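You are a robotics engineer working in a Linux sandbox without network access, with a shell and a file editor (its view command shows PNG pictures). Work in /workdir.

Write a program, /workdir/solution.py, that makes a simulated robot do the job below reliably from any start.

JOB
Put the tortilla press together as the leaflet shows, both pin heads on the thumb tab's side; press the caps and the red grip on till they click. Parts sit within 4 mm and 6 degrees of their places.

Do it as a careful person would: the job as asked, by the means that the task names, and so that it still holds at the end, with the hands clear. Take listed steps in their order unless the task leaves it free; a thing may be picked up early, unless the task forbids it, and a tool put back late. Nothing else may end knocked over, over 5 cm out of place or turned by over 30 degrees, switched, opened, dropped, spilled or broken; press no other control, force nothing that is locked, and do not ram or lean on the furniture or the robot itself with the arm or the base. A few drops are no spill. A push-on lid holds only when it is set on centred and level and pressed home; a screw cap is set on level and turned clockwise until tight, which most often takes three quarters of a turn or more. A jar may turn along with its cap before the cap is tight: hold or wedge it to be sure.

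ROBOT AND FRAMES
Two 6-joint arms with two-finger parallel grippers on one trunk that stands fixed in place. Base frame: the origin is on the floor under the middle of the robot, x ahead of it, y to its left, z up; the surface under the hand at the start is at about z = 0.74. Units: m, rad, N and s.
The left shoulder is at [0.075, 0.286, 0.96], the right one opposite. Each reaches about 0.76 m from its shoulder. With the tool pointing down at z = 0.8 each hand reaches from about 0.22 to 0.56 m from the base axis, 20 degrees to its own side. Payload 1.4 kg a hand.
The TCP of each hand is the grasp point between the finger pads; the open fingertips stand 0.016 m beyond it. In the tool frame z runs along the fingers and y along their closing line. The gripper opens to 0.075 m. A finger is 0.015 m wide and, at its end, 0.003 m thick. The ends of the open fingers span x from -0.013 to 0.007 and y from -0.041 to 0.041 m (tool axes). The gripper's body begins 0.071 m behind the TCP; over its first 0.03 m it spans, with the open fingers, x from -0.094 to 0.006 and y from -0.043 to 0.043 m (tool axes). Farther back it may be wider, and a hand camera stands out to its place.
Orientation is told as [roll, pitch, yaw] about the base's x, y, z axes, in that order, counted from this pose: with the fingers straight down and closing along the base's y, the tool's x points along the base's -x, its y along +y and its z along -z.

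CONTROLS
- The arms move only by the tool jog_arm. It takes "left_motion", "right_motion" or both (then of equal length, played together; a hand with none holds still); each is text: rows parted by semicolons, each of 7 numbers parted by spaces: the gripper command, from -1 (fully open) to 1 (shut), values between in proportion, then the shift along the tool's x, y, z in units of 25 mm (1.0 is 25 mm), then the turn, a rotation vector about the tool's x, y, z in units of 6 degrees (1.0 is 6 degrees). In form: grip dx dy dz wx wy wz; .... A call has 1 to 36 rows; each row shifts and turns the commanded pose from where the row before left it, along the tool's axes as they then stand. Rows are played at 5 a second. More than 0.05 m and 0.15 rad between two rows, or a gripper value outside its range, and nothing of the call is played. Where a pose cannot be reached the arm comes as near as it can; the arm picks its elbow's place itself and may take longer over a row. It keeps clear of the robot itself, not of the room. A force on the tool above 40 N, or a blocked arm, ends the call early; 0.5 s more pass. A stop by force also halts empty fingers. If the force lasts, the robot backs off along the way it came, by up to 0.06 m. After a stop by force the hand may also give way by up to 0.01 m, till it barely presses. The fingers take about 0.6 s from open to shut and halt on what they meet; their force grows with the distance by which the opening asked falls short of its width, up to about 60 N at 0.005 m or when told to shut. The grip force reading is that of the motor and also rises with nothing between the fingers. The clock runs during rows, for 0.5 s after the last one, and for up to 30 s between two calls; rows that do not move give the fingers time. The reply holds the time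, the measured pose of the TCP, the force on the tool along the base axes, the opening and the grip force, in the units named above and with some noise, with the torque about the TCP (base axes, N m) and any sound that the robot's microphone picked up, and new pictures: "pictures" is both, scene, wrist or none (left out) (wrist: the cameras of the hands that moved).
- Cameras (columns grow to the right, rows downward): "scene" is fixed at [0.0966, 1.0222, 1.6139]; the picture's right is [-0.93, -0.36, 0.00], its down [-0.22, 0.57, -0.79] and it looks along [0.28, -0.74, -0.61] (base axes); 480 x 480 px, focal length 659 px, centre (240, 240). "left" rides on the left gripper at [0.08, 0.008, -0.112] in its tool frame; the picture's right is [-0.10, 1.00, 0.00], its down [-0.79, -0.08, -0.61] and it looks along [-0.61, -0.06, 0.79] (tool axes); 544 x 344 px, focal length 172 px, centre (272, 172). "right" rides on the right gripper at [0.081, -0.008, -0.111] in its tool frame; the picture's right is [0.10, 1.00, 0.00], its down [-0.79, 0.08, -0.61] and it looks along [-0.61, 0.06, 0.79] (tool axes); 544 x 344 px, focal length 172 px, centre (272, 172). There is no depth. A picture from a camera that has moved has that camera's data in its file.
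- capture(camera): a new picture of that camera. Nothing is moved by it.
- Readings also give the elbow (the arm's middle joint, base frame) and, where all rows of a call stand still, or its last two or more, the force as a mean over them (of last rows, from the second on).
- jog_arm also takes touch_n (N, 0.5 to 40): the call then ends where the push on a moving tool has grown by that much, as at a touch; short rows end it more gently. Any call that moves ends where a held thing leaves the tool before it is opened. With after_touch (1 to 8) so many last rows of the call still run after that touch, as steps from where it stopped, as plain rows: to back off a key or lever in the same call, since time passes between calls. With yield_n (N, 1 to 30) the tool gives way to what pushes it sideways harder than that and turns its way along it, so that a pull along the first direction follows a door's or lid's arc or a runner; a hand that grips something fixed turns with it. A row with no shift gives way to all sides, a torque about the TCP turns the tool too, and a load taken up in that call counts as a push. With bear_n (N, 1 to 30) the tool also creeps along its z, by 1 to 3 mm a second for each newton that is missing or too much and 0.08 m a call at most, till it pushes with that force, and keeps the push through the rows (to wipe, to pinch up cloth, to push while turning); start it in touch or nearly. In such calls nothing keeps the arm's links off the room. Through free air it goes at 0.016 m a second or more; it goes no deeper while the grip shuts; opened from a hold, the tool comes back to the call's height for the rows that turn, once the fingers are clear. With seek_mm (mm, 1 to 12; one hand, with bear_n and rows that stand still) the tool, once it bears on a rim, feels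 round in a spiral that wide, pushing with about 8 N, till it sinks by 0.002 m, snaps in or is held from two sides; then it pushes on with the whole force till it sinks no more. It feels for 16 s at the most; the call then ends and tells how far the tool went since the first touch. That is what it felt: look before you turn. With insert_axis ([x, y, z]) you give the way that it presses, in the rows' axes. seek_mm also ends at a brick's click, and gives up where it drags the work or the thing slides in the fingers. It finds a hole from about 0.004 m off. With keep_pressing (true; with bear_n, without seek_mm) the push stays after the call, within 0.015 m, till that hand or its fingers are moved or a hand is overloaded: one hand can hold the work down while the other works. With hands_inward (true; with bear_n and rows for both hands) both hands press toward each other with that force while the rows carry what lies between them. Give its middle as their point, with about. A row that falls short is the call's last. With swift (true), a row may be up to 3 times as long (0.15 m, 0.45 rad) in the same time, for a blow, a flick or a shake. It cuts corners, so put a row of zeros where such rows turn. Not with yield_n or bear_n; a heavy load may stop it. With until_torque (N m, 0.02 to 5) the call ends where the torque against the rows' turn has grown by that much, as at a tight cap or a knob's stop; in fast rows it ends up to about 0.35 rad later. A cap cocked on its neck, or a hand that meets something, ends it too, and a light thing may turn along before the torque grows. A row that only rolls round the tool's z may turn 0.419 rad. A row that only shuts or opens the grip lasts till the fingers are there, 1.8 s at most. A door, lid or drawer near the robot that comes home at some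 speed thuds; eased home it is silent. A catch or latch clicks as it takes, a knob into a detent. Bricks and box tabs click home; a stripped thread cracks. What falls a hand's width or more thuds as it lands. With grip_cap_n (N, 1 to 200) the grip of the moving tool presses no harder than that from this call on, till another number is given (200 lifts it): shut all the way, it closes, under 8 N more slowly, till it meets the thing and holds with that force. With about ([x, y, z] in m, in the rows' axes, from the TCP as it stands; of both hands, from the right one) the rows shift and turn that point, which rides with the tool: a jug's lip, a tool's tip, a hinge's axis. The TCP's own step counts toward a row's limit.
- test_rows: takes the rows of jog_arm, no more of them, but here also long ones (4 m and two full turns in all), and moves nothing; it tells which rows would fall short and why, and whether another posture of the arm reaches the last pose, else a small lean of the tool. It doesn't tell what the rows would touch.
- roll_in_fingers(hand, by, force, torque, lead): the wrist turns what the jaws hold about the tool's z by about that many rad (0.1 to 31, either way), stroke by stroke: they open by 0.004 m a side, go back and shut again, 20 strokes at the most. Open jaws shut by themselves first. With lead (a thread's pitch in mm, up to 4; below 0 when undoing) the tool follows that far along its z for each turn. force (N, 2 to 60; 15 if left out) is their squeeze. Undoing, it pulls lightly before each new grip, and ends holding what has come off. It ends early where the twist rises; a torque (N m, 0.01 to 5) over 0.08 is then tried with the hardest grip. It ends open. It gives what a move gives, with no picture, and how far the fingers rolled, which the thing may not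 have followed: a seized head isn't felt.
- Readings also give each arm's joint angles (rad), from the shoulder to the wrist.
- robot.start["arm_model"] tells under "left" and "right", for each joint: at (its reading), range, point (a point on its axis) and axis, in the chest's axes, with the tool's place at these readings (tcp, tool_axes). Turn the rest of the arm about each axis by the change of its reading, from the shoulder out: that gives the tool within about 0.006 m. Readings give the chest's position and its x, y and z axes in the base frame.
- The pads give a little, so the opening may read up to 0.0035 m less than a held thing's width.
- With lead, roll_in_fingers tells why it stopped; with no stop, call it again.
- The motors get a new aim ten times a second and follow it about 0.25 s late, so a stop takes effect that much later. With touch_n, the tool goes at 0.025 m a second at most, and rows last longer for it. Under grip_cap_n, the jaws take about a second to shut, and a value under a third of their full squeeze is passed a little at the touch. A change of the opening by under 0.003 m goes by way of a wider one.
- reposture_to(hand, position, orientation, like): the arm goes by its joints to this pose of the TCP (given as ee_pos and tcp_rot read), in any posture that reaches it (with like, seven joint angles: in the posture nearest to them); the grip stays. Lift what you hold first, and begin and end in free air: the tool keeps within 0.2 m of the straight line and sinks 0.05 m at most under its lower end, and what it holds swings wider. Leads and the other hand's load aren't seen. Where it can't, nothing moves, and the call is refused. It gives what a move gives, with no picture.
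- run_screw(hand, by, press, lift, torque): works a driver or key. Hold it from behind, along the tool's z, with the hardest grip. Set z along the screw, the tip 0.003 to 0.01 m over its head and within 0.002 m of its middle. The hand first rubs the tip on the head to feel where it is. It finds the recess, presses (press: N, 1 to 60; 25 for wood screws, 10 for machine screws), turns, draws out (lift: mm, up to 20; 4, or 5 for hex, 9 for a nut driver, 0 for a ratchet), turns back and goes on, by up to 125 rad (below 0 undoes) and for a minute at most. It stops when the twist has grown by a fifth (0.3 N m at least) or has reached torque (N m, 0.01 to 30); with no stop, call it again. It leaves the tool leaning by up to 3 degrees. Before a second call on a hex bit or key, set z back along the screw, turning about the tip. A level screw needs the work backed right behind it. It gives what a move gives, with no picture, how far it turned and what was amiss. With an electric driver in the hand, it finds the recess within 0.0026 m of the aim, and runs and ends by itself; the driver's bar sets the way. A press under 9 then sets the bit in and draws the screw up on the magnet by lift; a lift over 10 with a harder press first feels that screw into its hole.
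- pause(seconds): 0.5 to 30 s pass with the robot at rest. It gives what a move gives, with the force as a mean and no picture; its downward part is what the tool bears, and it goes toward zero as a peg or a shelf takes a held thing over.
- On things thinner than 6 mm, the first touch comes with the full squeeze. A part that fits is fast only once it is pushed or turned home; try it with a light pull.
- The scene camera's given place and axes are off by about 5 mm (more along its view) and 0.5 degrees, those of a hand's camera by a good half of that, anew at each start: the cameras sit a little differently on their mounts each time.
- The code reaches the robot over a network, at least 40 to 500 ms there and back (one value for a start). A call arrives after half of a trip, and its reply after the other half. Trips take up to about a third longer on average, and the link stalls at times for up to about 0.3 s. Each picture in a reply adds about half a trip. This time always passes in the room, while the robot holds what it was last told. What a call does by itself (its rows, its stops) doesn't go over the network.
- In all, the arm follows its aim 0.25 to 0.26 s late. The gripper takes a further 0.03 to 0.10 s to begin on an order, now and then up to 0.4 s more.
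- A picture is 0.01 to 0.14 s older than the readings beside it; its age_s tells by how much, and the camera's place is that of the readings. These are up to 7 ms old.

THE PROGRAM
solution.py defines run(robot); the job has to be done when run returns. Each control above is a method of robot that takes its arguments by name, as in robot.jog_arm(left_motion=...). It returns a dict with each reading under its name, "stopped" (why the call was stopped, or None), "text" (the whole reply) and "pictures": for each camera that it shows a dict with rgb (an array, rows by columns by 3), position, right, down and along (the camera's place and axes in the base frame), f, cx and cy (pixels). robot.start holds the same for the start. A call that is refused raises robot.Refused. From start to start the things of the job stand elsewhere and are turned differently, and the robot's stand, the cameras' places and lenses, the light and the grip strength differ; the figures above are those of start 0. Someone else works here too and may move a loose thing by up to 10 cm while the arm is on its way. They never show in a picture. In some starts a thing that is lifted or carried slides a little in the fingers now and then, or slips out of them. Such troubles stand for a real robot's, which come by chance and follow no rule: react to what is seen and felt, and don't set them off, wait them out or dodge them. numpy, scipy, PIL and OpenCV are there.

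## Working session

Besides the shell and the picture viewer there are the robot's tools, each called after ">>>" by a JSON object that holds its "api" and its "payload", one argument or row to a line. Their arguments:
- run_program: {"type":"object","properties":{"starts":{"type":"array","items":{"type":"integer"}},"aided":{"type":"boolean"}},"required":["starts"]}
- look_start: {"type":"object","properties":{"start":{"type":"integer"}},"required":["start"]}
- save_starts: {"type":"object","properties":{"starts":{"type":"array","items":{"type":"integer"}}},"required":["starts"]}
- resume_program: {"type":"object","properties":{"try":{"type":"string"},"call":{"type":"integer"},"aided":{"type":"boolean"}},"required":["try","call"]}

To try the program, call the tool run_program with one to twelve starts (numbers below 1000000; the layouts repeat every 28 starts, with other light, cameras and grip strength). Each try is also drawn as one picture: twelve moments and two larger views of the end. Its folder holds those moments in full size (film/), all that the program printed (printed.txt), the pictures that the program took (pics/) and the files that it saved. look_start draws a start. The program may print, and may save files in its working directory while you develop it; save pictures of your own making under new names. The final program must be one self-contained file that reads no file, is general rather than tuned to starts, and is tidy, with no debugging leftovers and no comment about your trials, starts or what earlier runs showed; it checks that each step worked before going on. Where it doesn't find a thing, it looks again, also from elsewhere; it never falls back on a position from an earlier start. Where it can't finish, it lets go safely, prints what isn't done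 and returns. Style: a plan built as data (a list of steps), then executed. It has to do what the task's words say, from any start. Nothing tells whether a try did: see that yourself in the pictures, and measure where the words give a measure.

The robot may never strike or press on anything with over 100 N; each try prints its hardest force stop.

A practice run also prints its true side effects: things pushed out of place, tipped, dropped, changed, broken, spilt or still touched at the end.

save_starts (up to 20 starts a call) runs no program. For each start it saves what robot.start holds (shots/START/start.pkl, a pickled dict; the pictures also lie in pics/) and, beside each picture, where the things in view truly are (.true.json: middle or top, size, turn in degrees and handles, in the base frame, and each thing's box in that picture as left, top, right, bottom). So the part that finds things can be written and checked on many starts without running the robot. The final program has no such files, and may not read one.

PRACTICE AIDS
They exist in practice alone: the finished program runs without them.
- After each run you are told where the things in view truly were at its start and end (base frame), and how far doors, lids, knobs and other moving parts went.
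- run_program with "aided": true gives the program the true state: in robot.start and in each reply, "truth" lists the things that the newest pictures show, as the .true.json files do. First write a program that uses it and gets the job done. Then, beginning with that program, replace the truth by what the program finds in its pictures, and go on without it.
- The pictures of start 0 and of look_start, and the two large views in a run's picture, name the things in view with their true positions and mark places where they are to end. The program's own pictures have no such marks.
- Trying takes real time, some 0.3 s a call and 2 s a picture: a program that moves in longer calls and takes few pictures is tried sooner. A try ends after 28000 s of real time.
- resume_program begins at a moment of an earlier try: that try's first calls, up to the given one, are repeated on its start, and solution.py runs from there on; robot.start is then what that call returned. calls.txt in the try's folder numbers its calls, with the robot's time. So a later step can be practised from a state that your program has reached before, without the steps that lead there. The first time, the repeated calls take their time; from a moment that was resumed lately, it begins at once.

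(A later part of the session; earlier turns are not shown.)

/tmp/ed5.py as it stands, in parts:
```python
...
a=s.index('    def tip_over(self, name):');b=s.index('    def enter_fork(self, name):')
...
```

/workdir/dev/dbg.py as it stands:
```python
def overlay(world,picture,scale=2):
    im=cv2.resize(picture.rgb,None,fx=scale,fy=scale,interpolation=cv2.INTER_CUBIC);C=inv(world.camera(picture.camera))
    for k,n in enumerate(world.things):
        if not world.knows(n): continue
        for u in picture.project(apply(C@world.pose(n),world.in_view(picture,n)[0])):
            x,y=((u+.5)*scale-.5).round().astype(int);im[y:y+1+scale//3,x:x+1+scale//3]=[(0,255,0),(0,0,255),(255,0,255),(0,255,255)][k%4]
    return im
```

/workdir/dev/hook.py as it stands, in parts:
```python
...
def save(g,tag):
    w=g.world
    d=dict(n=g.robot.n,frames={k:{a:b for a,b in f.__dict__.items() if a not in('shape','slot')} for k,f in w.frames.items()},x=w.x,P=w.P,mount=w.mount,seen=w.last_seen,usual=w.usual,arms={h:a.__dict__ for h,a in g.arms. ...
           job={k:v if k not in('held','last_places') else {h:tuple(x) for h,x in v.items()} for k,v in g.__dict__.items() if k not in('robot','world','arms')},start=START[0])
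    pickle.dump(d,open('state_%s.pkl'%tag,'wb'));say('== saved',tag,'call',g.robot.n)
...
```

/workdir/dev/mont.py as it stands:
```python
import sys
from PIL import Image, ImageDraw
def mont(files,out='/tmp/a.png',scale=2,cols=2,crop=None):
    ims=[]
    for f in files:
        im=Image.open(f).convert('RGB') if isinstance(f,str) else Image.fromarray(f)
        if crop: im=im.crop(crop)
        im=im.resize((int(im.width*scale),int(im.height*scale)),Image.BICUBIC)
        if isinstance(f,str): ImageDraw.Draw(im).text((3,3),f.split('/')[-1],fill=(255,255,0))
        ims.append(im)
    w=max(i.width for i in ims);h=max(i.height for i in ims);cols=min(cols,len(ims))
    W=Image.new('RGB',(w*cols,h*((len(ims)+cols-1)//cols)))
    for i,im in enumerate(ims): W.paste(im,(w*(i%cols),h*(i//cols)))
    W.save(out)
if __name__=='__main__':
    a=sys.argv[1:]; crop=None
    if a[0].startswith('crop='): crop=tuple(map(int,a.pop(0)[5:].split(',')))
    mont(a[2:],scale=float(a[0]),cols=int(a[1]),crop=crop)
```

View /tmp/a.png

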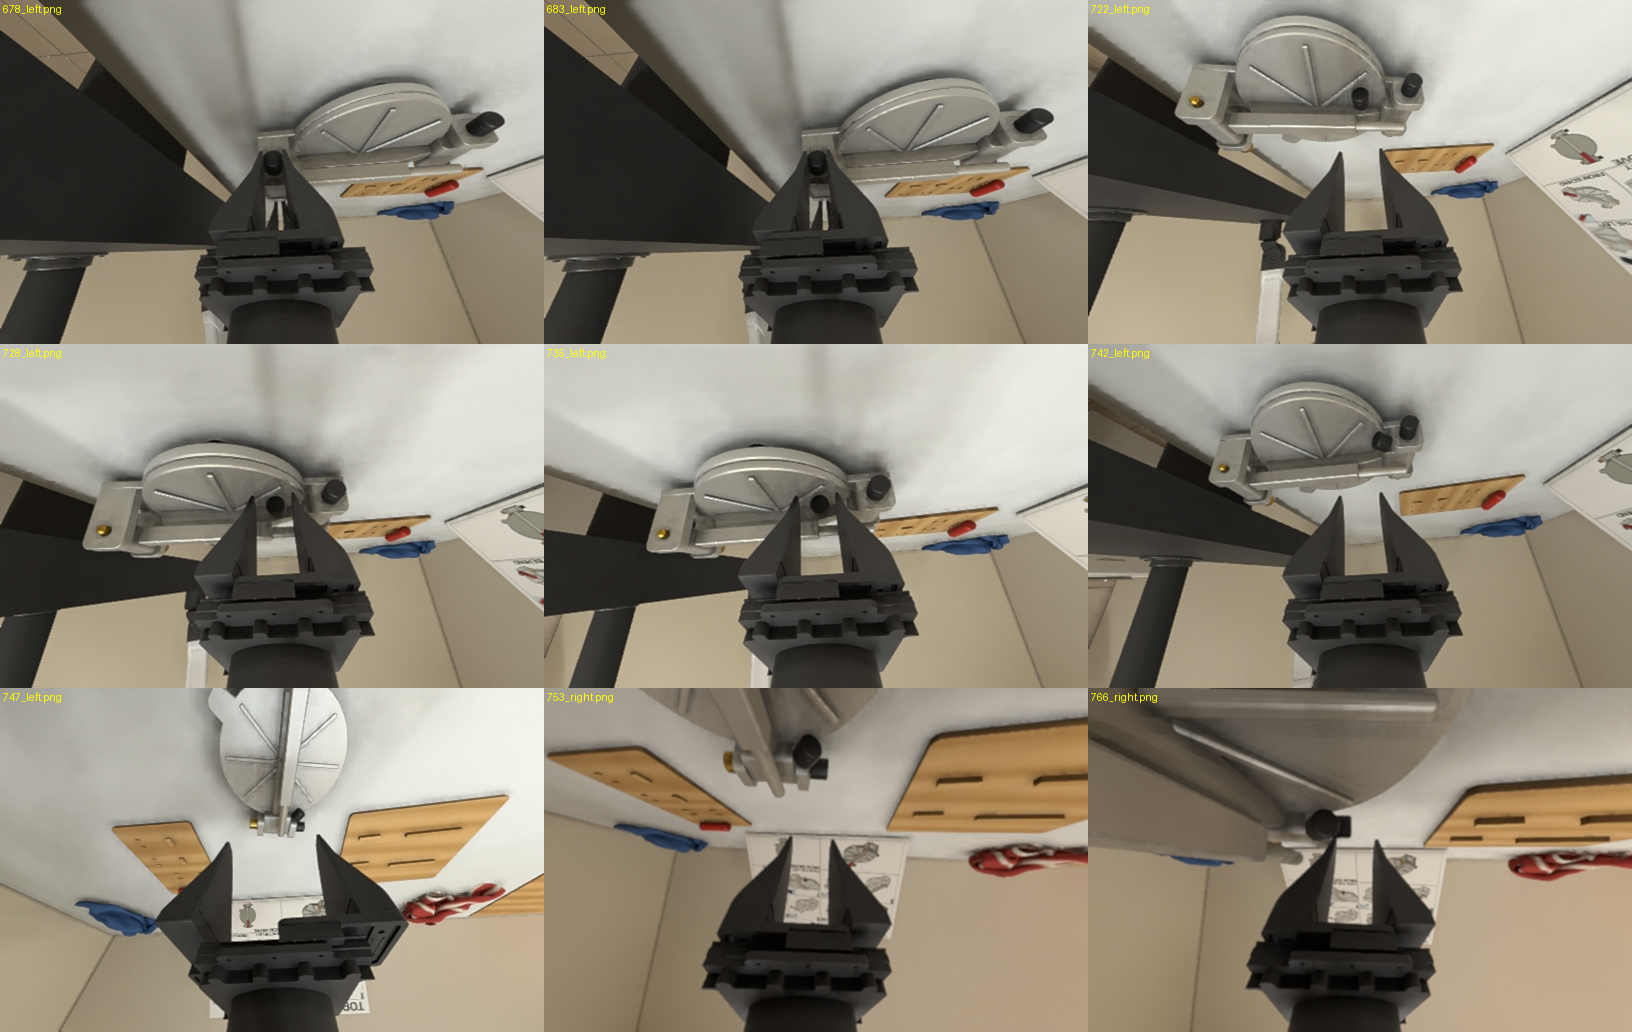

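```bash
cd /workdir && cat src/p3_arm.py
```

```text
# ---------------------------------------------------------------- arms

class Arm:
    """One arm: its kinematics, its newest readings and the joint angles that it was last told."""

    JOINTS = [0, 1, 3, 4, 5, 6]
    BACKLASH = np.array([2.5, 0.8, 0, 0, 1, 1]) * 0.001  # how far each link may trail its motor
    PLAY = np.array([4.5, 20, 12, 9.5, 11, 9.5]) * 0.001 + BACKLASH  # how far it trails its aim, with friction
    STIFFNESS = np.array([80, 80, 80, 16, 11, 10.0])  # N m per rad
    ELBOW = 2  # a nearly straight arm swings far from its readings unless this joint moves slowly

    def __init__(self, start, hand):
        model, chest = start["arm_model"][hand], np.array(start["chest position"])
        self.zero, limits, points, axes = (np.array(model[key])[self.JOINTS] for key in ("at", "range", "point", "axis"))
        self.hand, self.points, self.axes = hand, points + chest, axes / norm(axes)[:, None]
        self.low, self.high = limits[:, 0] + [0.1, 0.1, 0.5, 0.06, 0.1, 0.06], limits[:, 1] - 0.06
        self.tool = pose(model["tcp"] + chest, Rotation.from_matrix(np.transpose(model["tool_axes"])).as_matrix())
        self.motors, self.slack = self.zero, np.zeros(6)
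        self.read(start)
        self.tool_in_camera = inv(Picture(hand, start["pictures"][hand]).given_pose) @ self.reading
        self.aim, self.aim_known, self.lead, self.grip = self.q.copy(), False, np.zeros(6), -1.0
        self.weight, self.weight_point = 0.0, np.zeros(3)

    def read(self, reply):
        value = {key[len(self.hand) + 1:]: reply[key] for key in reply if key.startswith(self.hand + "_")}
        self.reading = shift(*value["ee_pos"]) @ tool_turn(*value["tcp_rot"])
        motors = np.array(value["joint angles"])[self.JOINTS]
        self.slack = (self.slack + self.motors - motors).clip(-self.BACKLASH, self.BACKLASH)
        self.motors, self.q, self.gap = motors, motors + self.slack, value["finger_gap"]

    def forward(self, q):
        """The tool's pose, and its twist (in its own axes) for a turn of each joint."""
        T, screws = np.eye(4), []
        for point, axis, R in zip(self.points, self.axes, turn(self.axes * (q - self.zero)[:, None])):
            direction = T[:3, :3] @ axis
            screws.append(np.r_[np.cross(apply(T, point), direction), direction])
            T = T @ pose(point - R @ point, R)
        T = T @ self.tool
        return T, adjoint(inv(T)) @ np.transpose(screws)

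    def inverse(self, goal, q=None, offsets=0.0):
        """The joint readings for a pose, or None where it is out of reach. Offsets are what the readings lack."""
        q, weight = self.zero if q is None else q, np.array([1, 1, 1, 0.2, 0.2, 0.2])
        low, high = np.minimum(self.low, self.q - 0.02), np.maximum(self.high, self.q + 0.02)
        for _ in range(40):
            T, J = self.forward(q + offsets)
            error, J = twist_of(inv(T) @ goal) * weight, J * weight[:, None]
            if norm(error) < 0.02 * MM:
                return q
            step = J.T @ np.linalg.solve(J @ J.T + 2e-5 * np.eye(6), error)
            q = np.clip(q + step * min(1, 0.4 / np.abs(step).max()), low, high)
        return None

    def stretch(self):
        """How far (mm) the aim leads the tool."""
        return norm(self.forward(self.aim)[0][:3, 3] - self.forward(self.q)[0][:3, 3]) / MM

    def give(self, force, point):
        """How far the aims must lead the joints for a force (in the room's axes) at a point of the tool."""
        T, J = self.forward(self.q)
        force = T[:3, :3].T @ force
        return J.T @ np.r_[force, np.cross(point, force)] / self.STIFFNESS

    def aims_along(self, path, push=0.0, share=1.0):
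        """Aims that make the joints follow a path: where one turns back, its aim crosses the friction's play.

        They stay so near to the path that a hand that is held up presses with little more than `push` N.
        """
        aims, first, borne = [], self.lead, self.give(self.weight * UP, self.weight_point)
        room = 1.8 * self.PLAY + 0.006 + push * norm(self.forward(self.q)[1][:3].T) / self.STIFFNESS + 0.4 * np.abs(borne)
        for before, q in zip([self.q, *path], path):
            self.lead = (self.lead + (q - before) / 0.0008).clip(-1, 1)
            aims.append(q + (self.aim - self.q + share * (self.lead - first) * self.PLAY).clip(borne - room, borne + room))
        return aims

    def in_short_steps(self, aims):
        """The aims, with more put between those that lie too far apart for one row."""
        short = []
        for a, b in zip([self.aim, *aims], aims):
            way = twist_of(inv(self.forward(a)[0]) @ self.forward(b)[0])
            pace = 0.01 + 0.4 * max(0, min(a[self.ELBOW], b[self.ELBOW]) - 35 * DEG) ** 2
            count = int(max(norm(way[:3]) / 0.042, norm(way[3:]) / 0.13, abs(b - a)[self.ELBOW] / pace)) + 1
            short += [a + (b - a) * (k + 1) / count for k in range(count)]
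        return short

    def rows(self, aims):
        poses = [self.forward(q)[0] for q in (self.aim, *aims)]
        steps = [twist_of(inv(a) @ b) / np.repeat([25 * MM, 6 * DEG], 3) for a, b in zip(poses, poses[1:])]
        return ";".join(" ".join("%.4f" % v for v in (self.grip, *step)) for step in steps)


# What a hand holds: the part, the fingers' gap, and the part's pose in the tool's frame when it was taken.
Hold = namedtuple("Hold", "name gap pose")


class Rig:
    """The robot and what it knows: moves to true poses, grips and looks."""

    SAFE_HEIGHT = TABLE + 0.14
    LEASH = 70  # mm; an aim that leads the tool by more may be drawn in by the robot without a word

    def __init__(self, robot, things):
        self.robot, self.world, self.clicks = robot, World(things), 0
        self.arms = {hand: Arm(robot.start, hand) for hand in HANDS}
        self.held, self.mounts = {}, {hand: [] for hand in HANDS}
        self.take(robot.start)
        for hand in HANDS:
            self.world.trust_position(hand)
            self.calibrate(Picture(hand, robot.start["pictures"][hand]))

    def take(self, reply):
        for hand, arm in self.arms.items():
            arm.read(reply)
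            self.moved(hand)
        self.listen(reply)
        return reply

    def listen(self, reply):
        self.clicks += any("heard" in line and ("snap" in line or "click" in line) for line in reply["text"].splitlines())

    def moved(self, hand):
        arm = self.arms[hand]
        joint_map = arm.forward(arm.q)[1]
        self.world.hand_moved(hand, arm.reading @ twist(joint_map @ arm.slack), joint_map, arm.gap)

    # ---- seeing

    def calibrate(self, picture):
        mount = true_mount(picture, self.arms[picture.camera].gap)
        if mount is not None:
            nominal = nominal_mount(picture.camera)
            self.mounts[picture.camera].append(twist_of(inv(nominal) @ mount))
            self.world.mount[picture.camera] = nominal @ twist(np.median(self.mounts[picture.camera], 0))

    def picture(self, hand):
        reply = self.robot.capture(camera=hand)
        self.listen(reply)
        picture = Picture(hand, reply["pictures"][hand])
        self.arms[hand].reading = picture.given_pose @ self.arms[hand].tool_in_camera
        self.moved(hand)
        return picture

    def look(self, hands, *names):
        """Takes a picture with each of the hands; each of the things has to show in one of them, unless it is hidden."""
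        missing = self.world.observe([self.picture(hand) for hand in hands], names)
        if missing:
            raise NotSeen(missing[0])
        for hand, hold in self.held.items():
            slide = twist_of(self.world.pose(hold.name, hand) @ inv(hold.pose))
            if norm(slide[:3]) > 20 * MM or norm(slide[3:]) > 15 * DEG:
                raise Askew(hold.name)

    # ---- moving

    def joints_for(self, hand, goal, q=None):
        """The joint angles at which the hand is expected to be truly at a pose, or None."""
        arm, world = self.arms[hand], self.world
        offsets = world.x[world.frames[hand + " joints"].slot]
        here = arm.forward(arm.q + offsets)[0]
        rest = twist_of(inv(here) @ world.pose(hand)) * fading(here, goal)
        return arm.inverse(goal @ inv(twist(rest)), q, offsets)

    def can_stand(self, hand, goal, bend=55):
        """Whether the hand reaches a pose with its elbow bent by so many degrees and its camera clear of the beam."""
        camera, q = (goal @ self.world.mount[hand])[[0, 2], 3], self.joints_for(hand, goal)
        return norm((camera - BEAM_EDGE * MM).clip(0)) > 36 * MM and q is not None and q[Arm.ELBOW] > bend * DEG

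    def reach(self, hand, goal, q=None):
        q = self.joints_for(hand, goal, q)
        if q is None:
            raise Trouble(f"the {hand} hand does not reach there")
        return q

    def reposture(self, hand, goal):
        """A move by the joints through free air, after which the robot's aim is known exactly."""
        arm, q = self.arms[hand], self.reach(hand, goal)
        T = arm.forward(q)[0]
        orientation = Rotation.from_matrix((T @ inv(FINGERS_DOWN))[:3, :3]).as_euler("xyz")
        lead = ((q - arm.q) / 0.05).clip(-1, 1)
        self.take(self.robot.reposture_to(hand=hand, position=T[:3, 3].tolist(), orientation=orientation.tolist(),
                                          like=np.insert(q, 2, 0).tolist()))
        arm.aim, arm.lead, arm.aim_known = q, lead, True
        self.play(hand, [q] * 2)

    def play(self, hand, aims):
        """Sends aims to the robot as rows, and checks that they were played and that nothing was lost."""
        arm = self.arms[hand]
        aims = arm.in_short_steps(aims)
        for k in range(0, len(aims), 36):
            reply = self.take(self.robot.jog_arm(**{hand + "_motion": arm.rows(aims[k:k + 36])}, pictures="none"))
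            arm.aim, cut_short = aims[k:k + 36][-1], reply["stopped"] or "out of reach" in reply["text"]
            arm.aim_known &= not cut_short and arm.stretch() < self.LEASH
            if reply["stopped"]:
                for either in self.arms.values():
                    either.aim, either.lead, either.aim_known = either.motors, np.zeros(6), False
            elif cut_short:
                arm.aim = arm.q + arm.lead * arm.PLAY
            for holder, hold in self.held.items():
                if self.arms[holder].gap < hold.gap - 4 * MM:
                    raise Slipped(holder, hold.name)
            if "meet the other arm" in reply["text"]:
                raise Crowded(hand)
            if cut_short:
                raise Trouble(f"the {hand} hand was held back on its way")

    def ease(self, hand, aim, shares=(0.5, 0.85, 1, 1)):
        start = self.arms[hand].aim
        self.play(hand, [start + (aim - start) * share for share in shares])

    def line(self, hand, start, goal, q, step):
        """Joint angles along a straight way between two true poses, beginning near q."""
        way, path = twist_of(inv(start) @ goal), []
        count = int(max(norm(way[:3]) / (step * MM), norm(way[3:]) / min(0.09, 6 * step * MM))) + 1
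        for k in range(count):
            q = self.reach(hand, between(start, goal, (k + 1) / count), q)
            path.append(q)
        return path

    def glide(self, hand, goal, step=12, push=0.0):
        """A straight move to a true pose, by `step` mm a row."""
        arm = self.arms[hand]
        path = self.line(hand, self.world.pose(hand), goal, arm.q, step)
        self.play(hand, arm.aims_along(path + path[-1:], push))

    def drawn_in(self, hand, T, most):
        """A pose, and then the same pose nearer and nearer to the hand's shoulder, by up to so many m."""
        inward = (self.arms[hand].points[0] - T[:3, 3]) * [1, 1, 0]
        return [shift(*way * inward / norm(inward)) @ T for way in np.arange(0, most, 0.008)]

    def above(self, hand, T):
        """The pose over this one at the safe height, drawn towards the shoulder where the arm would be too straight."""
        rises = np.arange(self.SAFE_HEIGHT - T[2, 3], 0, -0.02)
        tops = (top for rise in rises for top in self.drawn_in(hand, shift(z=rise) @ T, 0.6 * rise))
        return next((top for top in tops if self.can_stand(hand, top, 50)), T)

    def rise(self, hand):
        """Lifts a hand to the safe height, where an aim that is in doubt is set anew."""
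        self.glide(hand, self.above(hand, self.world.pose(hand)))
        if not self.arms[hand].aim_known:
            self.reposture(hand, self.world.pose(hand))

    def travel(self, hand, goal):
        """A long move: straight up, across by the joints, straight down."""
        arm, here, step = self.arms[hand], self.world.pose(hand), 18 if hand in self.held else 26
        first, last = self.above(hand, here), self.above(hand, goal)
        path, end = self.line(hand, here, first, arm.q, step), self.reach(hand, last)
        start = path[-1]
        floor = min(arm.forward(q)[0][2, 3] for q in (start, end))
        count = int(max(norm(last[:3, 3] - first[:3, 3]) / (step * MM), np.abs(end - start).max() / 0.09)) + 1
        for k in range(1, count + 1):
            q = start + (end - start) * k / count
            T = arm.forward(q)[0]
            raised = arm.inverse(shift(z=max(0, floor - T[2, 3])) @ T, q)
            path.append(q if raised is None else raised)
        path += self.line(hand, last, goal, end, 15)
        self.play(hand, arm.aims_along(path + path[-1:]))

    def miss(self, hand, goal, point=(0, 0, 0)):
        """How far (mm) a point of the tool is from where it should be; a degree counts as 0.7 mm."""
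        T = self.world.pose(hand)
        return norm(np.r_[apply(T, point) - apply(goal, point), 0.04 * turn_of(T[:3, :3] @ goal[:3, :3].T)]) / MM

    def trim(self, hand, goal, tolerance, point=(0, 0, 0), nudges=7):
        """Nudges the hand until it rests at a pose."""
        arm = self.arms[hand]
        for k in range(nudges):
            if self.miss(hand, goal, point) < tolerance * (1 + 0.1 * k):
                break
            before = arm.q
            self.ease(hand, arm.aims_along([before + 0.9 * (self.reach(hand, goal, before) - before)], share=0.7)[0])
            arm.lead = arm.lead * np.where(np.abs(arm.q - before) < 0.0015, 0.8, 1)

    def steer(self, hand, goal, look, tolerance, point=(0, 0, 0), step=8, rounds=3):
        """Moves and looks in turn until the hand is seen at goal(); gives the miss that is left (mm)."""
        if self.miss(hand, goal()) > 6:
            self.glide(hand, goal(), step)
            look()
        for k in range(rounds):
            if self.miss(hand, goal(), point) < tolerance * (1 + 0.2 * k):
                break
            self.trim(hand, goal(), 0.8 * tolerance, point)
            look()
        if self.miss(hand, goal(), point) > 12:
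            self.arms[hand].aim_known = False
            raise Trouble(f"the {hand} hand does not get where it is sent")
        return self.miss(hand, goal(), point)

    def way_on(self, hand, line, point):
        """How many mm a point of the tool is from the end of line(way)."""
        a, b = apply(line(0), point), apply(line(1), point)
        return (apply(self.world.pose(hand), point) - a) @ (b - a) / MM ** 2

    def shove(self, hand, goal, force, point, bias=0.0):
        """Aims at a pose near by, past the joints' friction and with a force to spare."""
        arm = self.arms[hand]
        q = self.reach(hand, goal, arm.q)
        arm.lead = ((q - arm.q) / 0.002).clip(-1, 1)
        self.ease(hand, q + arm.lead * arm.PLAY + bias + arm.give(force, point), (0.3, 0.6, 0.85, 1, 1))

    def enter(self, hand, line, point, mouth, look):
        """Steers the hand along line(way) past a bore's mouth, which is met where `mouth` mm are left.

        On a rim it stops steering and pushes, so that the chamfer can lead. If that fails, it draws back
        and tries a spot beside it.
        """
        arm, axis = self.arms[hand], (line(0) - line(1))[:3, 3] / MM
        for spot in range(5):
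            aside = shift(*turn(axis * 2.4 * (spot - 1)) @ UP * 0.8 * np.sqrt(spot) * MM)
            bias, stalls = np.zeros(6), 0
            if spot:
                self.glide(hand, aside @ line(mouth + 7), step=3)
                look()
            for k in range(24):
                way = self.way_on(hand, line, point)
                if way < mouth - 4:
                    return
                on_rim = way < mouth + 2.5
                if stalls > 6:
                    break
                if on_rim and stalls > 2:
                    bias = 0.6 * bias
                elif k:
                    bias = (bias + 0.6 * (self.reach(hand, aside @ line(way), arm.q) - arm.q)).clip(-arm.PLAY, arm.PLAY)
                self.shove(hand, aside @ line(way - 2.5), 0.55 * stalls * axis, point, bias)
                if k % 2:
                    look()
                if way - self.way_on(hand, line, point) < 0.6:
                    stalls += 1
                elif not on_rim:
                    stalls = 0

    def feed(self, hand, line, point, end, look):
        """Pushes the hand along line(way) till `end` mm are left, harder and with a wiggle where it sticks."""
        axis, force, stalls = (line(0) - line(1))[:3, 3] / MM, 0.0, 0
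        for k in range(60):
            way = self.way_on(hand, line, point)
            if way < end + 0.5 or stalls > (10 if way > end + 2.5 else 1):
                break
            step = min(8, way - end + 0.5)
            self.shove(hand, line(way - step), force * (axis + 0.5 * (stalls > 1) * turn(axis * 2.4 * stalls) @ UP), point)
            if k % 2 or force > 3:
                look()
            if way - self.way_on(hand, line, point) < 0.25 * step:
                stalls, force = stalls + 1, min(force + 1.2, 7)
            else:
                stalls, force = 0, 0.7 * force
        look()

    def lean(self, hand, force, point):
        """Makes the hand push harder by a force (in the room's axes) at a point of the tool."""
        arm = self.arms[hand]
        self.ease(hand, arm.aim + arm.give(force, point), (0.25, 0.5, 0.75, 1, 1))

    def relax(self, *hands):
        """Takes all push off hands where they stand; two that push against each other yield by turns."""
        for share in (1 / 3, 1 / 2, 1) if len(hands) > 1 else (1,):
            for hand in hands:
                arm = self.arms[hand]
                self.ease(hand, arm.aim + share * (arm.q - arm.aim), (0.2, 0.4, 0.6, 0.8, 1, 1))
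        for hand in hands:
            arm = self.arms[hand]
            arm.aim, arm.lead, arm.weight = arm.aim if arm.aim_known else arm.q, np.zeros(6), 0.0

    def open_to(self, hand, gap):
        """Sets the fingers' opening (mm); zero shuts them."""
        arm = self.arms[hand]
        arm.grip = 1 - 2 * gap / 75
        self.play(hand, [arm.aim] * 4)
```

```bash
cd /workdir && ls runs/061_start16813 runs/061_start16813/film; sed -n 622,668p runs/061_start16813/calls.txt | cut -c1-260
```

```text
runs/061_start16813:
calls.txt
film
film.png
pics
printed.txt
solution.py

runs/061_start16813/film:
00_0s.png
01_54s.png
02_92s.png
03_148s.png
04_209s.png
05_323s.png
06_452s.png
07_665s.png
08_779s.png
09_965s.png
10_1129s.png
11_1341s.png
622 976.2 s capture
623 978.5 s jog_arm
624 980.3 s jog_arm
625 982.2 s jog_arm
626 982.5 s capture
627 983.1 s capture
628 985.4 s jog_arm
629 987.2 s jog_arm
630 989.0 s jog_arm
631 990.9 s jog_arm
632 992.7 s jog_arm
633 994.6 s jog_arm
634 996.5 s jog_arm
635 998.4 s jog_arm
636 1000.8 s jog_arm
637 1002.8 s jog_arm
638 1004.9 s jog_arm
639 1006.9 s jog_arm
640 1008.9 s jog_arm
641 1011.0 s jog_arm
642 1013.1 s jog_arm
643 1015.1 s jog_arm
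644 1017.6 s jog_arm
645 1018.7 s reposture_to
646 1019.9 s jog_arm
647 1021.8 s jog_arm
648 1024.0 s jog_arm
649 1025.1 s reposture_to
650 1026.3 s jog_arm
651 1031.2 s jog_arm
652 1032.3 s reposture_to
653 1033.5 s jog_arm
654 1037.2 s jog_arm
655 1039.9 s jog_arm
656 1041.6 s jog_arm
657 1043.3 s jog_arm
658 1044.9 s jog_arm
659 1047.0 s jog_arm
660 1049.3 s jog_arm
661 1051.8 s jog_arm
662 1053.8 s jog_arm
663 1055.8 s jog_arm
664 1057.4 s jog_arm
665 1057.8 s capture
666 1062.4 s jog_arm
667 1062.8 s capture
668 1065.1 s jog_arm
```

```bash
cd /workdir && cat dev/build.py; cat dev/devtools.py 2>/dev/null | head -150; ls dev
```

```text
"""build.py [final] | [last [resume.pkl|- [fault]]]"""
import sys,glob
a=sys.argv[1:];s=''.join(open(p).read() for p in sorted(glob.glob('/workdir/src/p[1-5]_*.py')))
if a!=['final']:
    s+='\nLAST,RESUME,FAULT=%s,%r,%r\n'%(a[0] if a else 99,a[1] if a[1:] and a[1]!='-' else None,a[2] if a[2:] else None)+open('/workdir/dev/hook.py').read()
open('/workdir/solution.py','w').write(s)
__pycache__
an3.py
an5.py
an5b.py
an5c.py
ba.py
ba0.pkl
ba1.pkl
ba2.py
bl.py
bl2.py
build.py
capg.py
capz.py
check56.py
check57.py
clear.py
corr.py
dbg.py
e1.py
e10.py
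e11.py
e12.py
e13.py
e2.py
e3.py
e4.py
e5.py
e6.py
e7.py
e8.py
e9.py
enters.py
err.py
ex.py
ex1.py
ex2.py
ex3.py
ex_arm.py
fault.py
feeds.py
fing.pkl
fing.py
fing2.py
forks.py
g1.py
geo.py
gripz.py
hook.py
j4.py
lag.py
leash.py
lib0.py
lint.py
ln.sh
load.py
log.sh
mock.py
mont.py
obs.py
obs2.py
obs3.py
obs4.py
off.py
press.py
r1.py
r2.py
r3.py
r4.py
reach.py
reach4.py
refind.py
relever.py
replay.py
seq.py
slips.py
sub.py
swing.py
t1.py
t2.py
t3.py
t4.py
tip.py
tip2.py
tl.sh
viewlist.py
views.py
vis.py
```

```bash
cd /workdir && grep -H "cap on:" runs/04[4-9]*/printed.txt runs/05*/printed.txt runs/06*/printed.txt | cut -c1-150; cat dev/hook.py; cat dev/fault.py; cat dev/press.py
```

```text
runs/047_start2811/printed.txt:press the far cap on: the far cap has slipped out of the left hand
runs/047_start2814/printed.txt:press the near cap on: the near cap has slipped out of the right hand
runs/047_start2816/printed.txt:press the near cap on: the near cap has slipped out of the left hand
runs/047_start2818/printed.txt:press the far cap on: the far cap has slipped out of the right hand
runs/047_start2818/printed.txt:press the far cap on: the far cap has slipped out of the left hand
runs/047_start2818/printed.txt:press the near cap on: the near cap has slipped out of the right hand
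runs/047_start2818/printed.txt:press the near cap on: the near cap has slipped out of the left hand
runs/047_start2819/printed.txt:6:149/760s press the near cap on: the near cap does not show where it was
runs/047_start2821/printed.txt:press the far cap on: the far cap has slipped out of the right hand
runs/047_start2822/printed.txt:press the far cap on: the far cap has slipped out of the left hand
runs/047_start2822/printed.txt:press the near cap on: the near cap has slipped out of the right hand
runs/047_start2824/printed.txt:press the far cap on: the far cap has slipped out of the right hand
runs/047_start2824/printed.txt:press the far cap on: the far cap has slipped out of the left hand
runs/051_start5604/printed.txt:press the near cap on: the near cap sticks 11 mm before its place
runs/056_start14020/printed.txt:press the far cap on: the far cap does not show where it was
runs/058_start5620/printed.txt:0:7/20s 1:24/79s 2:69/225s 3:111/451s press the far cap on: the far cap does not show where it was
runs/061_start16813/printed.txt:press the near cap on: the right hand was held back on its way
runs/061_start16813/printed.txt:press the near cap on: the near cap is not between the fingers
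runs/061_start16813/printed.txt:press the near cap on: the near cap does not show where it was
runs/061_start16813/printed.txt:press the near cap on: the right hand does not get where it is sent
runs/061_start16813/printed.txt:press the near cap on: the right hand does not get where it is sent
runs/061_start16813/printed.txt:press the near cap on: the right hand does not get where it is sent
runs/061_start16813/printed.txt:press the near cap on: the right hand does not get where it is sent
runs/061_start16813/printed.txt:press the near cap on: the right hand does not get where it is sent


import pickle,os,json,sys,time,traceback
np.set_printoptions(linewidth=220,suppress=True,precision=1)
exec(open('/workdir/dev/dbg.py').read())
LOG=open('dev.txt','w',buffering=1)
def say(*a): print(*a,file=LOG)
def show(T): return '%s %s'%(T[:3,3]*1000,np.degrees(Rotation.from_matrix(T[:3,:3]).as_euler('xyz')))
ATTEMPTS=6;T_END=time.time()+3300
CUR=[None];QUIET=[0];START=[None];JOB=[None];SAVE_OV=True
class Counted:
    def __init__(s,robot,n=0): s.r=robot;s.start=robot.start;s.Refused=robot.Refused;s.n=n;s.truth=None
    def __getattr__(s,k):
        def f(**kw):
            if time.time()>T_END: raise SystemExit('time')
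            s.n+=1;o=getattr(s.r,k)(**kw);s.last=o
            if k=='capture': s.truth=o.get('truth')
            extra=[l for l in o['text'].split('\n') if l and not l.startswith(('time_s','left_','right_','chest','left joints','right joints'))]
            if k!='capture' and (extra or not QUIET[0]):
                hs=[h for h in HANDS if h+'_motion' in kw or kw.get('hand')==h]
                say(s.n,k[:4],*['%s p%s gap %.1f F%s'%(h[0],np.array(o[h+'_ee_pos'])*1000,o[h+'_finger_gap']*1000,o[h+'_ft_force']) for h in hs],*extra)
            if k=='capture' and 'heard' in o['text']: say(s.n,'capture',o['text'])
            return o
        return f
def logged(self,pictures,r,T0,tag):
    C=[twist_of(inv(T)@self.pose(p.camera)) for T,p in zip(T0,pictures)]
    def rel(n):
        f=self.frames[n]
        if n in PLACES and self.knows('base') and norm(self.pose(n,'base')[:3,3]-PLACES[n][:3,3])<0.1:
            A=inv(PLACES[n])@self.pose(n,'base')
            if n in KNUCKLES: A=inv(KNUCKLES[n].hole)@A@KNUCKLES[n].hole
            else: p=pose(WAYS[THINGS[n]].point);A=inv(p)@A@p
            return '~'+show(A)+(' H'+show(self.pose(n,f.parent)) if f.parent in HANDS else '')
        return ('H' if f.parent in HANDS else '')+show(self.pose(n,f.parent))
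    say('  ',CUR[0].n,tag,*['%s%.1f/%.1f'%(p.camera[0],norm(c[:3])*1000,norm(c[3:])/DEG) for p,c in zip(pictures,C)],' | '.join('%s %s %s'%(n,'/'.join(('%.2f'%self.usual.get((p.camera,n),0) if (p,n) in KEYS else '-') for p in pictures) if tag=='look' else q,rel(n)) for n,q in r.items()),'x%d'%NFIT[0])
    if CUR[0].truth and self.knows('base'):
        TN={'base':'press base','pin':'brass pin','cap':'pin cap','grip':'lever grip'};C={'base':(0.7,0,35.6),'pin':(0,43.3,0),'cap':(0,7.5,0),'grip':(0,34.5,0)};out=[]
        for n in dict.fromkeys(['base',*r]):
            k=THINGS[n]
            if k in TN and self.knows(n):
                e=apply(self.pose(n),np.array(C[k])*MM);c=[t for t in CUR[0].truth if t['name']==TN[k]]
                if c: t=min(c,key=lambda t:norm(e-t['centre']));out.append('%s %s%s'%(n,(e-t['centre'])*1000,' yaw %.1f'%(np.degrees(heading(self.pose(n)))-90-t['yaw']) if k=='base' else ''))
        say('       E',*out)
    rec('look',CUR[0].n,[p.camera for p in pictures],{n:self.pose(n) for n in [*HANDS,*self.things] if n in HANDS or self.knows(n)})
    for picture in pictures*SAVE_OV: os.makedirs('ov',exist_ok=True);cv2.imwrite('ov/%04d_%s.jpg'%(CUR[0].n,picture.camera),overlay(self,picture)[:,:,::-1],[1,85])
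_observe=World.observe
NFIT=[0];_fit=World.fit
KEYS=set()
def fit(self,*a): NFIT[0]+=1;r=_fit(self,*a);KEYS.update(r);return r
World.fit=fit
RECF=open('rec.pkl','wb')
def rec(*a): pickle.dump(a,RECF);RECF.flush()
_play=Rig.play
def play(self,hand,aims):
    a=self.arms[hand];q0,a0=a.q.copy(),a.aim.copy()
    try: return _play(self,hand,aims)
    finally: rec('play',CUR[0].n,hand,a0,q0,np.array(aims),a.q.copy(),a.reading,a.gap)
Rig.play=play
TIME=[0.]
def observe(self,pictures,wanted):
    NFIT[0]=0;KEYS.clear();t=time.process_time();T0=[self.pose(p.camera) for p in pictures];r=_observe(self,pictures,wanted);TIME[0]+=time.process_time()-t;logged(self,pictures,{n:0 for n in wanted},T0,'look');return r
World.observe=observe
_find=World.find
def find(self,picture,name,*a,**k):
    T0=[self.pose(picture.camera)];r=_find(self,picture,name,*a,**k);logged(self,[picture],{name:r},T0,'find');return r
World.find=find
_trim=Rig.trim
def trim(self,hand,goal,tolerance,point=(0,0,0),**k):
    QUIET[0]=1;n=CUR[0].n;m=self.miss(hand,goal,point)
    try: _trim(self,hand,goal,tolerance,point,**k)
    finally: QUIET[0]=0
    say('   trim %d calls %.1f -> %.1f'%(CUR[0].n-n,m,self.miss(hand,goal,point)),CUR[0].last.get(hand+'_ft_force'))
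Rig.trim=trim
def traced(cls,name):
    f=getattr(cls,name)
    def g(self,*a,**k):
        say('>',name,*[x for x in a if isinstance(x,(str,int,float))]);r=f(self,*a,**k)
        if r is not None and name in('steer','feed'): say("<",name,round(float(r),1))
        return r
    setattr(cls,name,g)
for n in 'set_upright enter_fork line_up grasp release withdraw enter feed drag press_on push_pin hand_over recover steer put_back search'.split(): traced(Job,n)
def save(g,tag):
    w=g.world
    d=dict(n=g.robot.n,frames={k:{a:b for a,b in f.__dict__.items() if a not in('shape','slot')} for k,f in w.frames.items()},x=w.x,P=w.P,mount=w.mount,seen=w.last_seen,usual=w.usual,arms={h:a.__dict__ for h,a in g.arms.items()},
           job={k:v if k not in('held','last_places') else {h:tuple(x) for h,x in v.items()} for k,v in g.__dict__.items() if k not in('robot','world','arms')},start=START[0])
    pickle.dump(d,open('state_%s.pkl'%tag,'wb'));say('== saved',tag,'call',g.robot.n)
def begin(robot,resume=None):
    if not resume:
        START[0]=robot.start;CUR[0]=Counted(robot);return Job(CUR[0])
    d=pickle.load(open(resume,'rb'));c=CUR[0]=Counted(robot,d['n']);now=robot.start;c.start=START[0]=d['start'];g=Job(c);w=g.world
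    d['arms']={h:{**a,'motors':a.get('motors',a['q'])} for h,a in d['arms'].items()}
    for k,v in d['frames'].items(): w.frames[k].__dict__.update(v)
    w.x,w.P,w.mount=d['x'],d['P'],d['mount'];g.__dict__.update(d['job']);g.held={h:Hold(*x) for h,x in g.held.items()};g.last_places={h:Place(*x) for h,x in g.last_places.items()}
    for h in HANDS: g.arms[h].__dict__.update(d['arms'][h])
    w.last_seen=d['seen'];w.usual=d['usual']
    if 'left_ee_pos' in now: g.take(now)
    else:
        for h in HANDS: g.moved(h)
    return g
_print=print
def print(*a,**k):
    _print(*a,**k)
    if not k: _print('!!',CUR[0].n,*a,file=LOG)
_Job,_run=Job,run
def wrapped(k,step):
    def action(job,*a):
        say('=====',k,step.title);n=job.robot.n;step.action(job,*a)
        job.done.add(step.name);job.play('left',[job.arms['left'].aim]);save(job,k+1);_print('%d:%d/%.0fs'%(k,job.robot.n-n,time.time()-T0),end=' ')
    return step._replace(action=action)
PLAN=[wrapped(k,s) for k,s in enumerate(PLAN)][:LAST]
def run(robot):
    global Job,T0
    T0=time.time();job=begin(robot,RESUME);Job=lambda r:job
    if os.path.exists('/workdir/dev/fault.py') and FAULT: exec(open('/workdir/dev/fault.py').read(),globals())
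    try: _run(robot)
    except SystemExit: _print('dev time limit')
    except Exception: say(traceback.format_exc());raise
frng=np.random.default_rng(int(time.time()*1e6)%2**31);COUNT={};NDROP=Counter()
_bear=_Job.bear;_play2=Rig.play;_pick=_Job.pick
if 'short' in FAULT: PLAN[:]=[s for s in PLAN if s.name in('survey','base','lid','far pin','lever')]
def let_fall(self,hand,how):
    name=self.held[hand].name;print('FAULT',how,name,show(self.world.pose(name)))
    self.open_to(hand,self.arms[hand].gap/MM+7);self.open_to(hand,0)
def pick(self,name,grasp):
    had=self.holder(name)==grasp.hand;side=False
    if not had and name in KNUCKLES and name in FAULT and NDROP[name]<(2 if 'short' in FAULT else 1):
        NDROP[name]+=1;side=name=='lever' and NDROP[name]==1 and 'side' in FAULT and frng.random()<0.2
        if not side: COUNT[name]=int(frng.uniform(8,60) if NDROP[name]>1 else frng.uniform(35,62))
    _pick(self,name,grasp)
    if side:
        for roll in frng.permutation([-72,72]):
            goal=self.taken_from[name]@mm(-40,0,30)@degrees(x=roll)@inv(self.world.pose(name,'left'))
            if self.can_stand('left',goal,40):
                self.glide('left',mm(z=40)@goal);self.glide('left',goal);let_fall(self,'left','side')
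        print('FAULT side out of reach')
def play(self,hand,aims):
    hold=self.held.get(hand)
    if hold and hold.name in COUNT and self.arms[hand].weight:
        aims=list(aims);k=COUNT[hold.name]
        if k<len(aims):
            del COUNT[hold.name]
            if k: _play2(self,hand,aims[:k])
            let_fall(self,hand,'drop')
        else: COUNT[hold.name]-=len(aims)
    return _play2(self,hand,aims)
_Job.pick=pick;Rig.play=play

if 'move' in FAULT:
    PLAN[:]=[s for s in PLAN if s.name in('survey','base','lid')];MOVED=[];_seat=PLAN[2].action
    def seat(job,name):
        w=job.world
        if not MOVED:
            MOVED.append(1);old=w.pose('base');pts=np.vstack([apply(w.pose(n),w.frames[n].shape.points[::9]) for n in THINGS if n!='base' and w.knows(n)])
            for _ in range(3000):
                a=frng.uniform(0,2*np.pi);r=frng.uniform(.07,.1);T=shift(*old[:3,3]+[r*np.cos(a),r*np.sin(a),0])@degrees(z=frng.uniform(-15,15))
                own=apply(T,w.frames['base'].shape.points[::9])
                if .285<T[0,3]<.34 and norm(own[:,None,:2]-pts[:,:2]).min()>.06: break
            print('FAULT move to',show(T));_h=_Job.handle_of_base
            _Job.handle_of_base=lambda s:GRASPS["base's low fork"]
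            try:
                for k in range(2):
                    if norm((w.pose('base')-T)[:2,3])>.015: job.drag('base',T)
            finally: _Job.handle_of_base=_h
            job.park('left');job.park('right');print('FAULT moved',show(w.pose('base')));w.put('base',old,ON_TABLE)
        _seat(job,name)
    PLAN[2]=PLAN[2]._replace(action=seat)
import sys,glob,re
for d in sorted(sum([glob.glob('/workdir/runs/%s_*'%r) for r in sys.argv[1:]],[])):
    try: L=open(d+'/dev.txt').read().split('\n')
    except: continue
    for i,l in enumerate(L):
        if l.startswith('> press_on') and 'cap' in l:
            j=i+1
            while j<len(L) and not L[j].startswith(('> release','!!','=====')): j+=1
            seg=L[i:j]
            looks=[k for k,s in enumerate(seg) if ' look ' in s and '~' in s]
            # last look before the first right-hand jog
            r=[k for k,s in enumerate(seg) if re.match(r'\d+ jog_ r',s)]
            if not r: print(d[14:],l[11:],'no press',L[j][:60]);continue
            k0=max(k for k in looks if k<r[0])
            off=re.search(r'~\[([^]]*)\]',seg[k0]).group(1).split()
            def pos(s): return [float(v) for v in re.search(r'p\[([^]]*)\]',s).group(1).split()]
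            def F(s): return [float(v) for v in re.search(r'F\[([^]]*)\]',s).group(1).split(',')]
            l0=[s for s in seg[:k0] if re.match(r'\d+ jog_ l',s)][-1]
            r0=[s for s in L[:i] if re.match(r'\d+ jog_ r',s)][-1]
            out=[];snap=''
            pl=pos(l0);pr=pos(r0)
            for s in seg[k0:]:
                m=re.match(r'\d+ jog_ ([lr])',s)
                if m:
                    p=pos(s);b=pl if m.group(1)=='l' else pr
                    out.append('%s%.1f(%.0f)'%(m.group(1),abs(p[1]-b[1]),abs(F(s)[1])))
                    if 'heard' in s: out.append('SNAP');break
                elif 'heard' in s: out.append('SNAP');break
                if len(out)>=22: break
            print(d[14:],l[11:],' '.join(off),'|',' '.join(out))
```

```bash
cd /workdir && R=runs/061_start16813; python3 dev/mont.py 1 3 $R/film/08_779s.png $R/film/09_965s.png $R/film/10_1129s.png; cp /tmp/a.png /tmp/b.png; python3 - <<'E'
from PIL import Image
R='/workdir/runs/061_start16813/pics/'
ims=[]
for n,box in (('659_left',(190,90,370,230)),('668_left',(190,90,370,230)),('675_left',(190,90,370,230)),('678_left',(190,90,370,230)),('682_left',(190,90,370,230)),('683_left',(190,90,370,230))):
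    ims.append(Image.open(R+n+'.png').crop(box).resize((540,420),Image.LANCZOS))
W=Image.new('RGB',(1620,840))
for i,m in enumerate(ims): W.paste(m,(540*(i%3),420*(i//3)))
W.save('/tmp/a.png')
E
```

```text
(no output)
```

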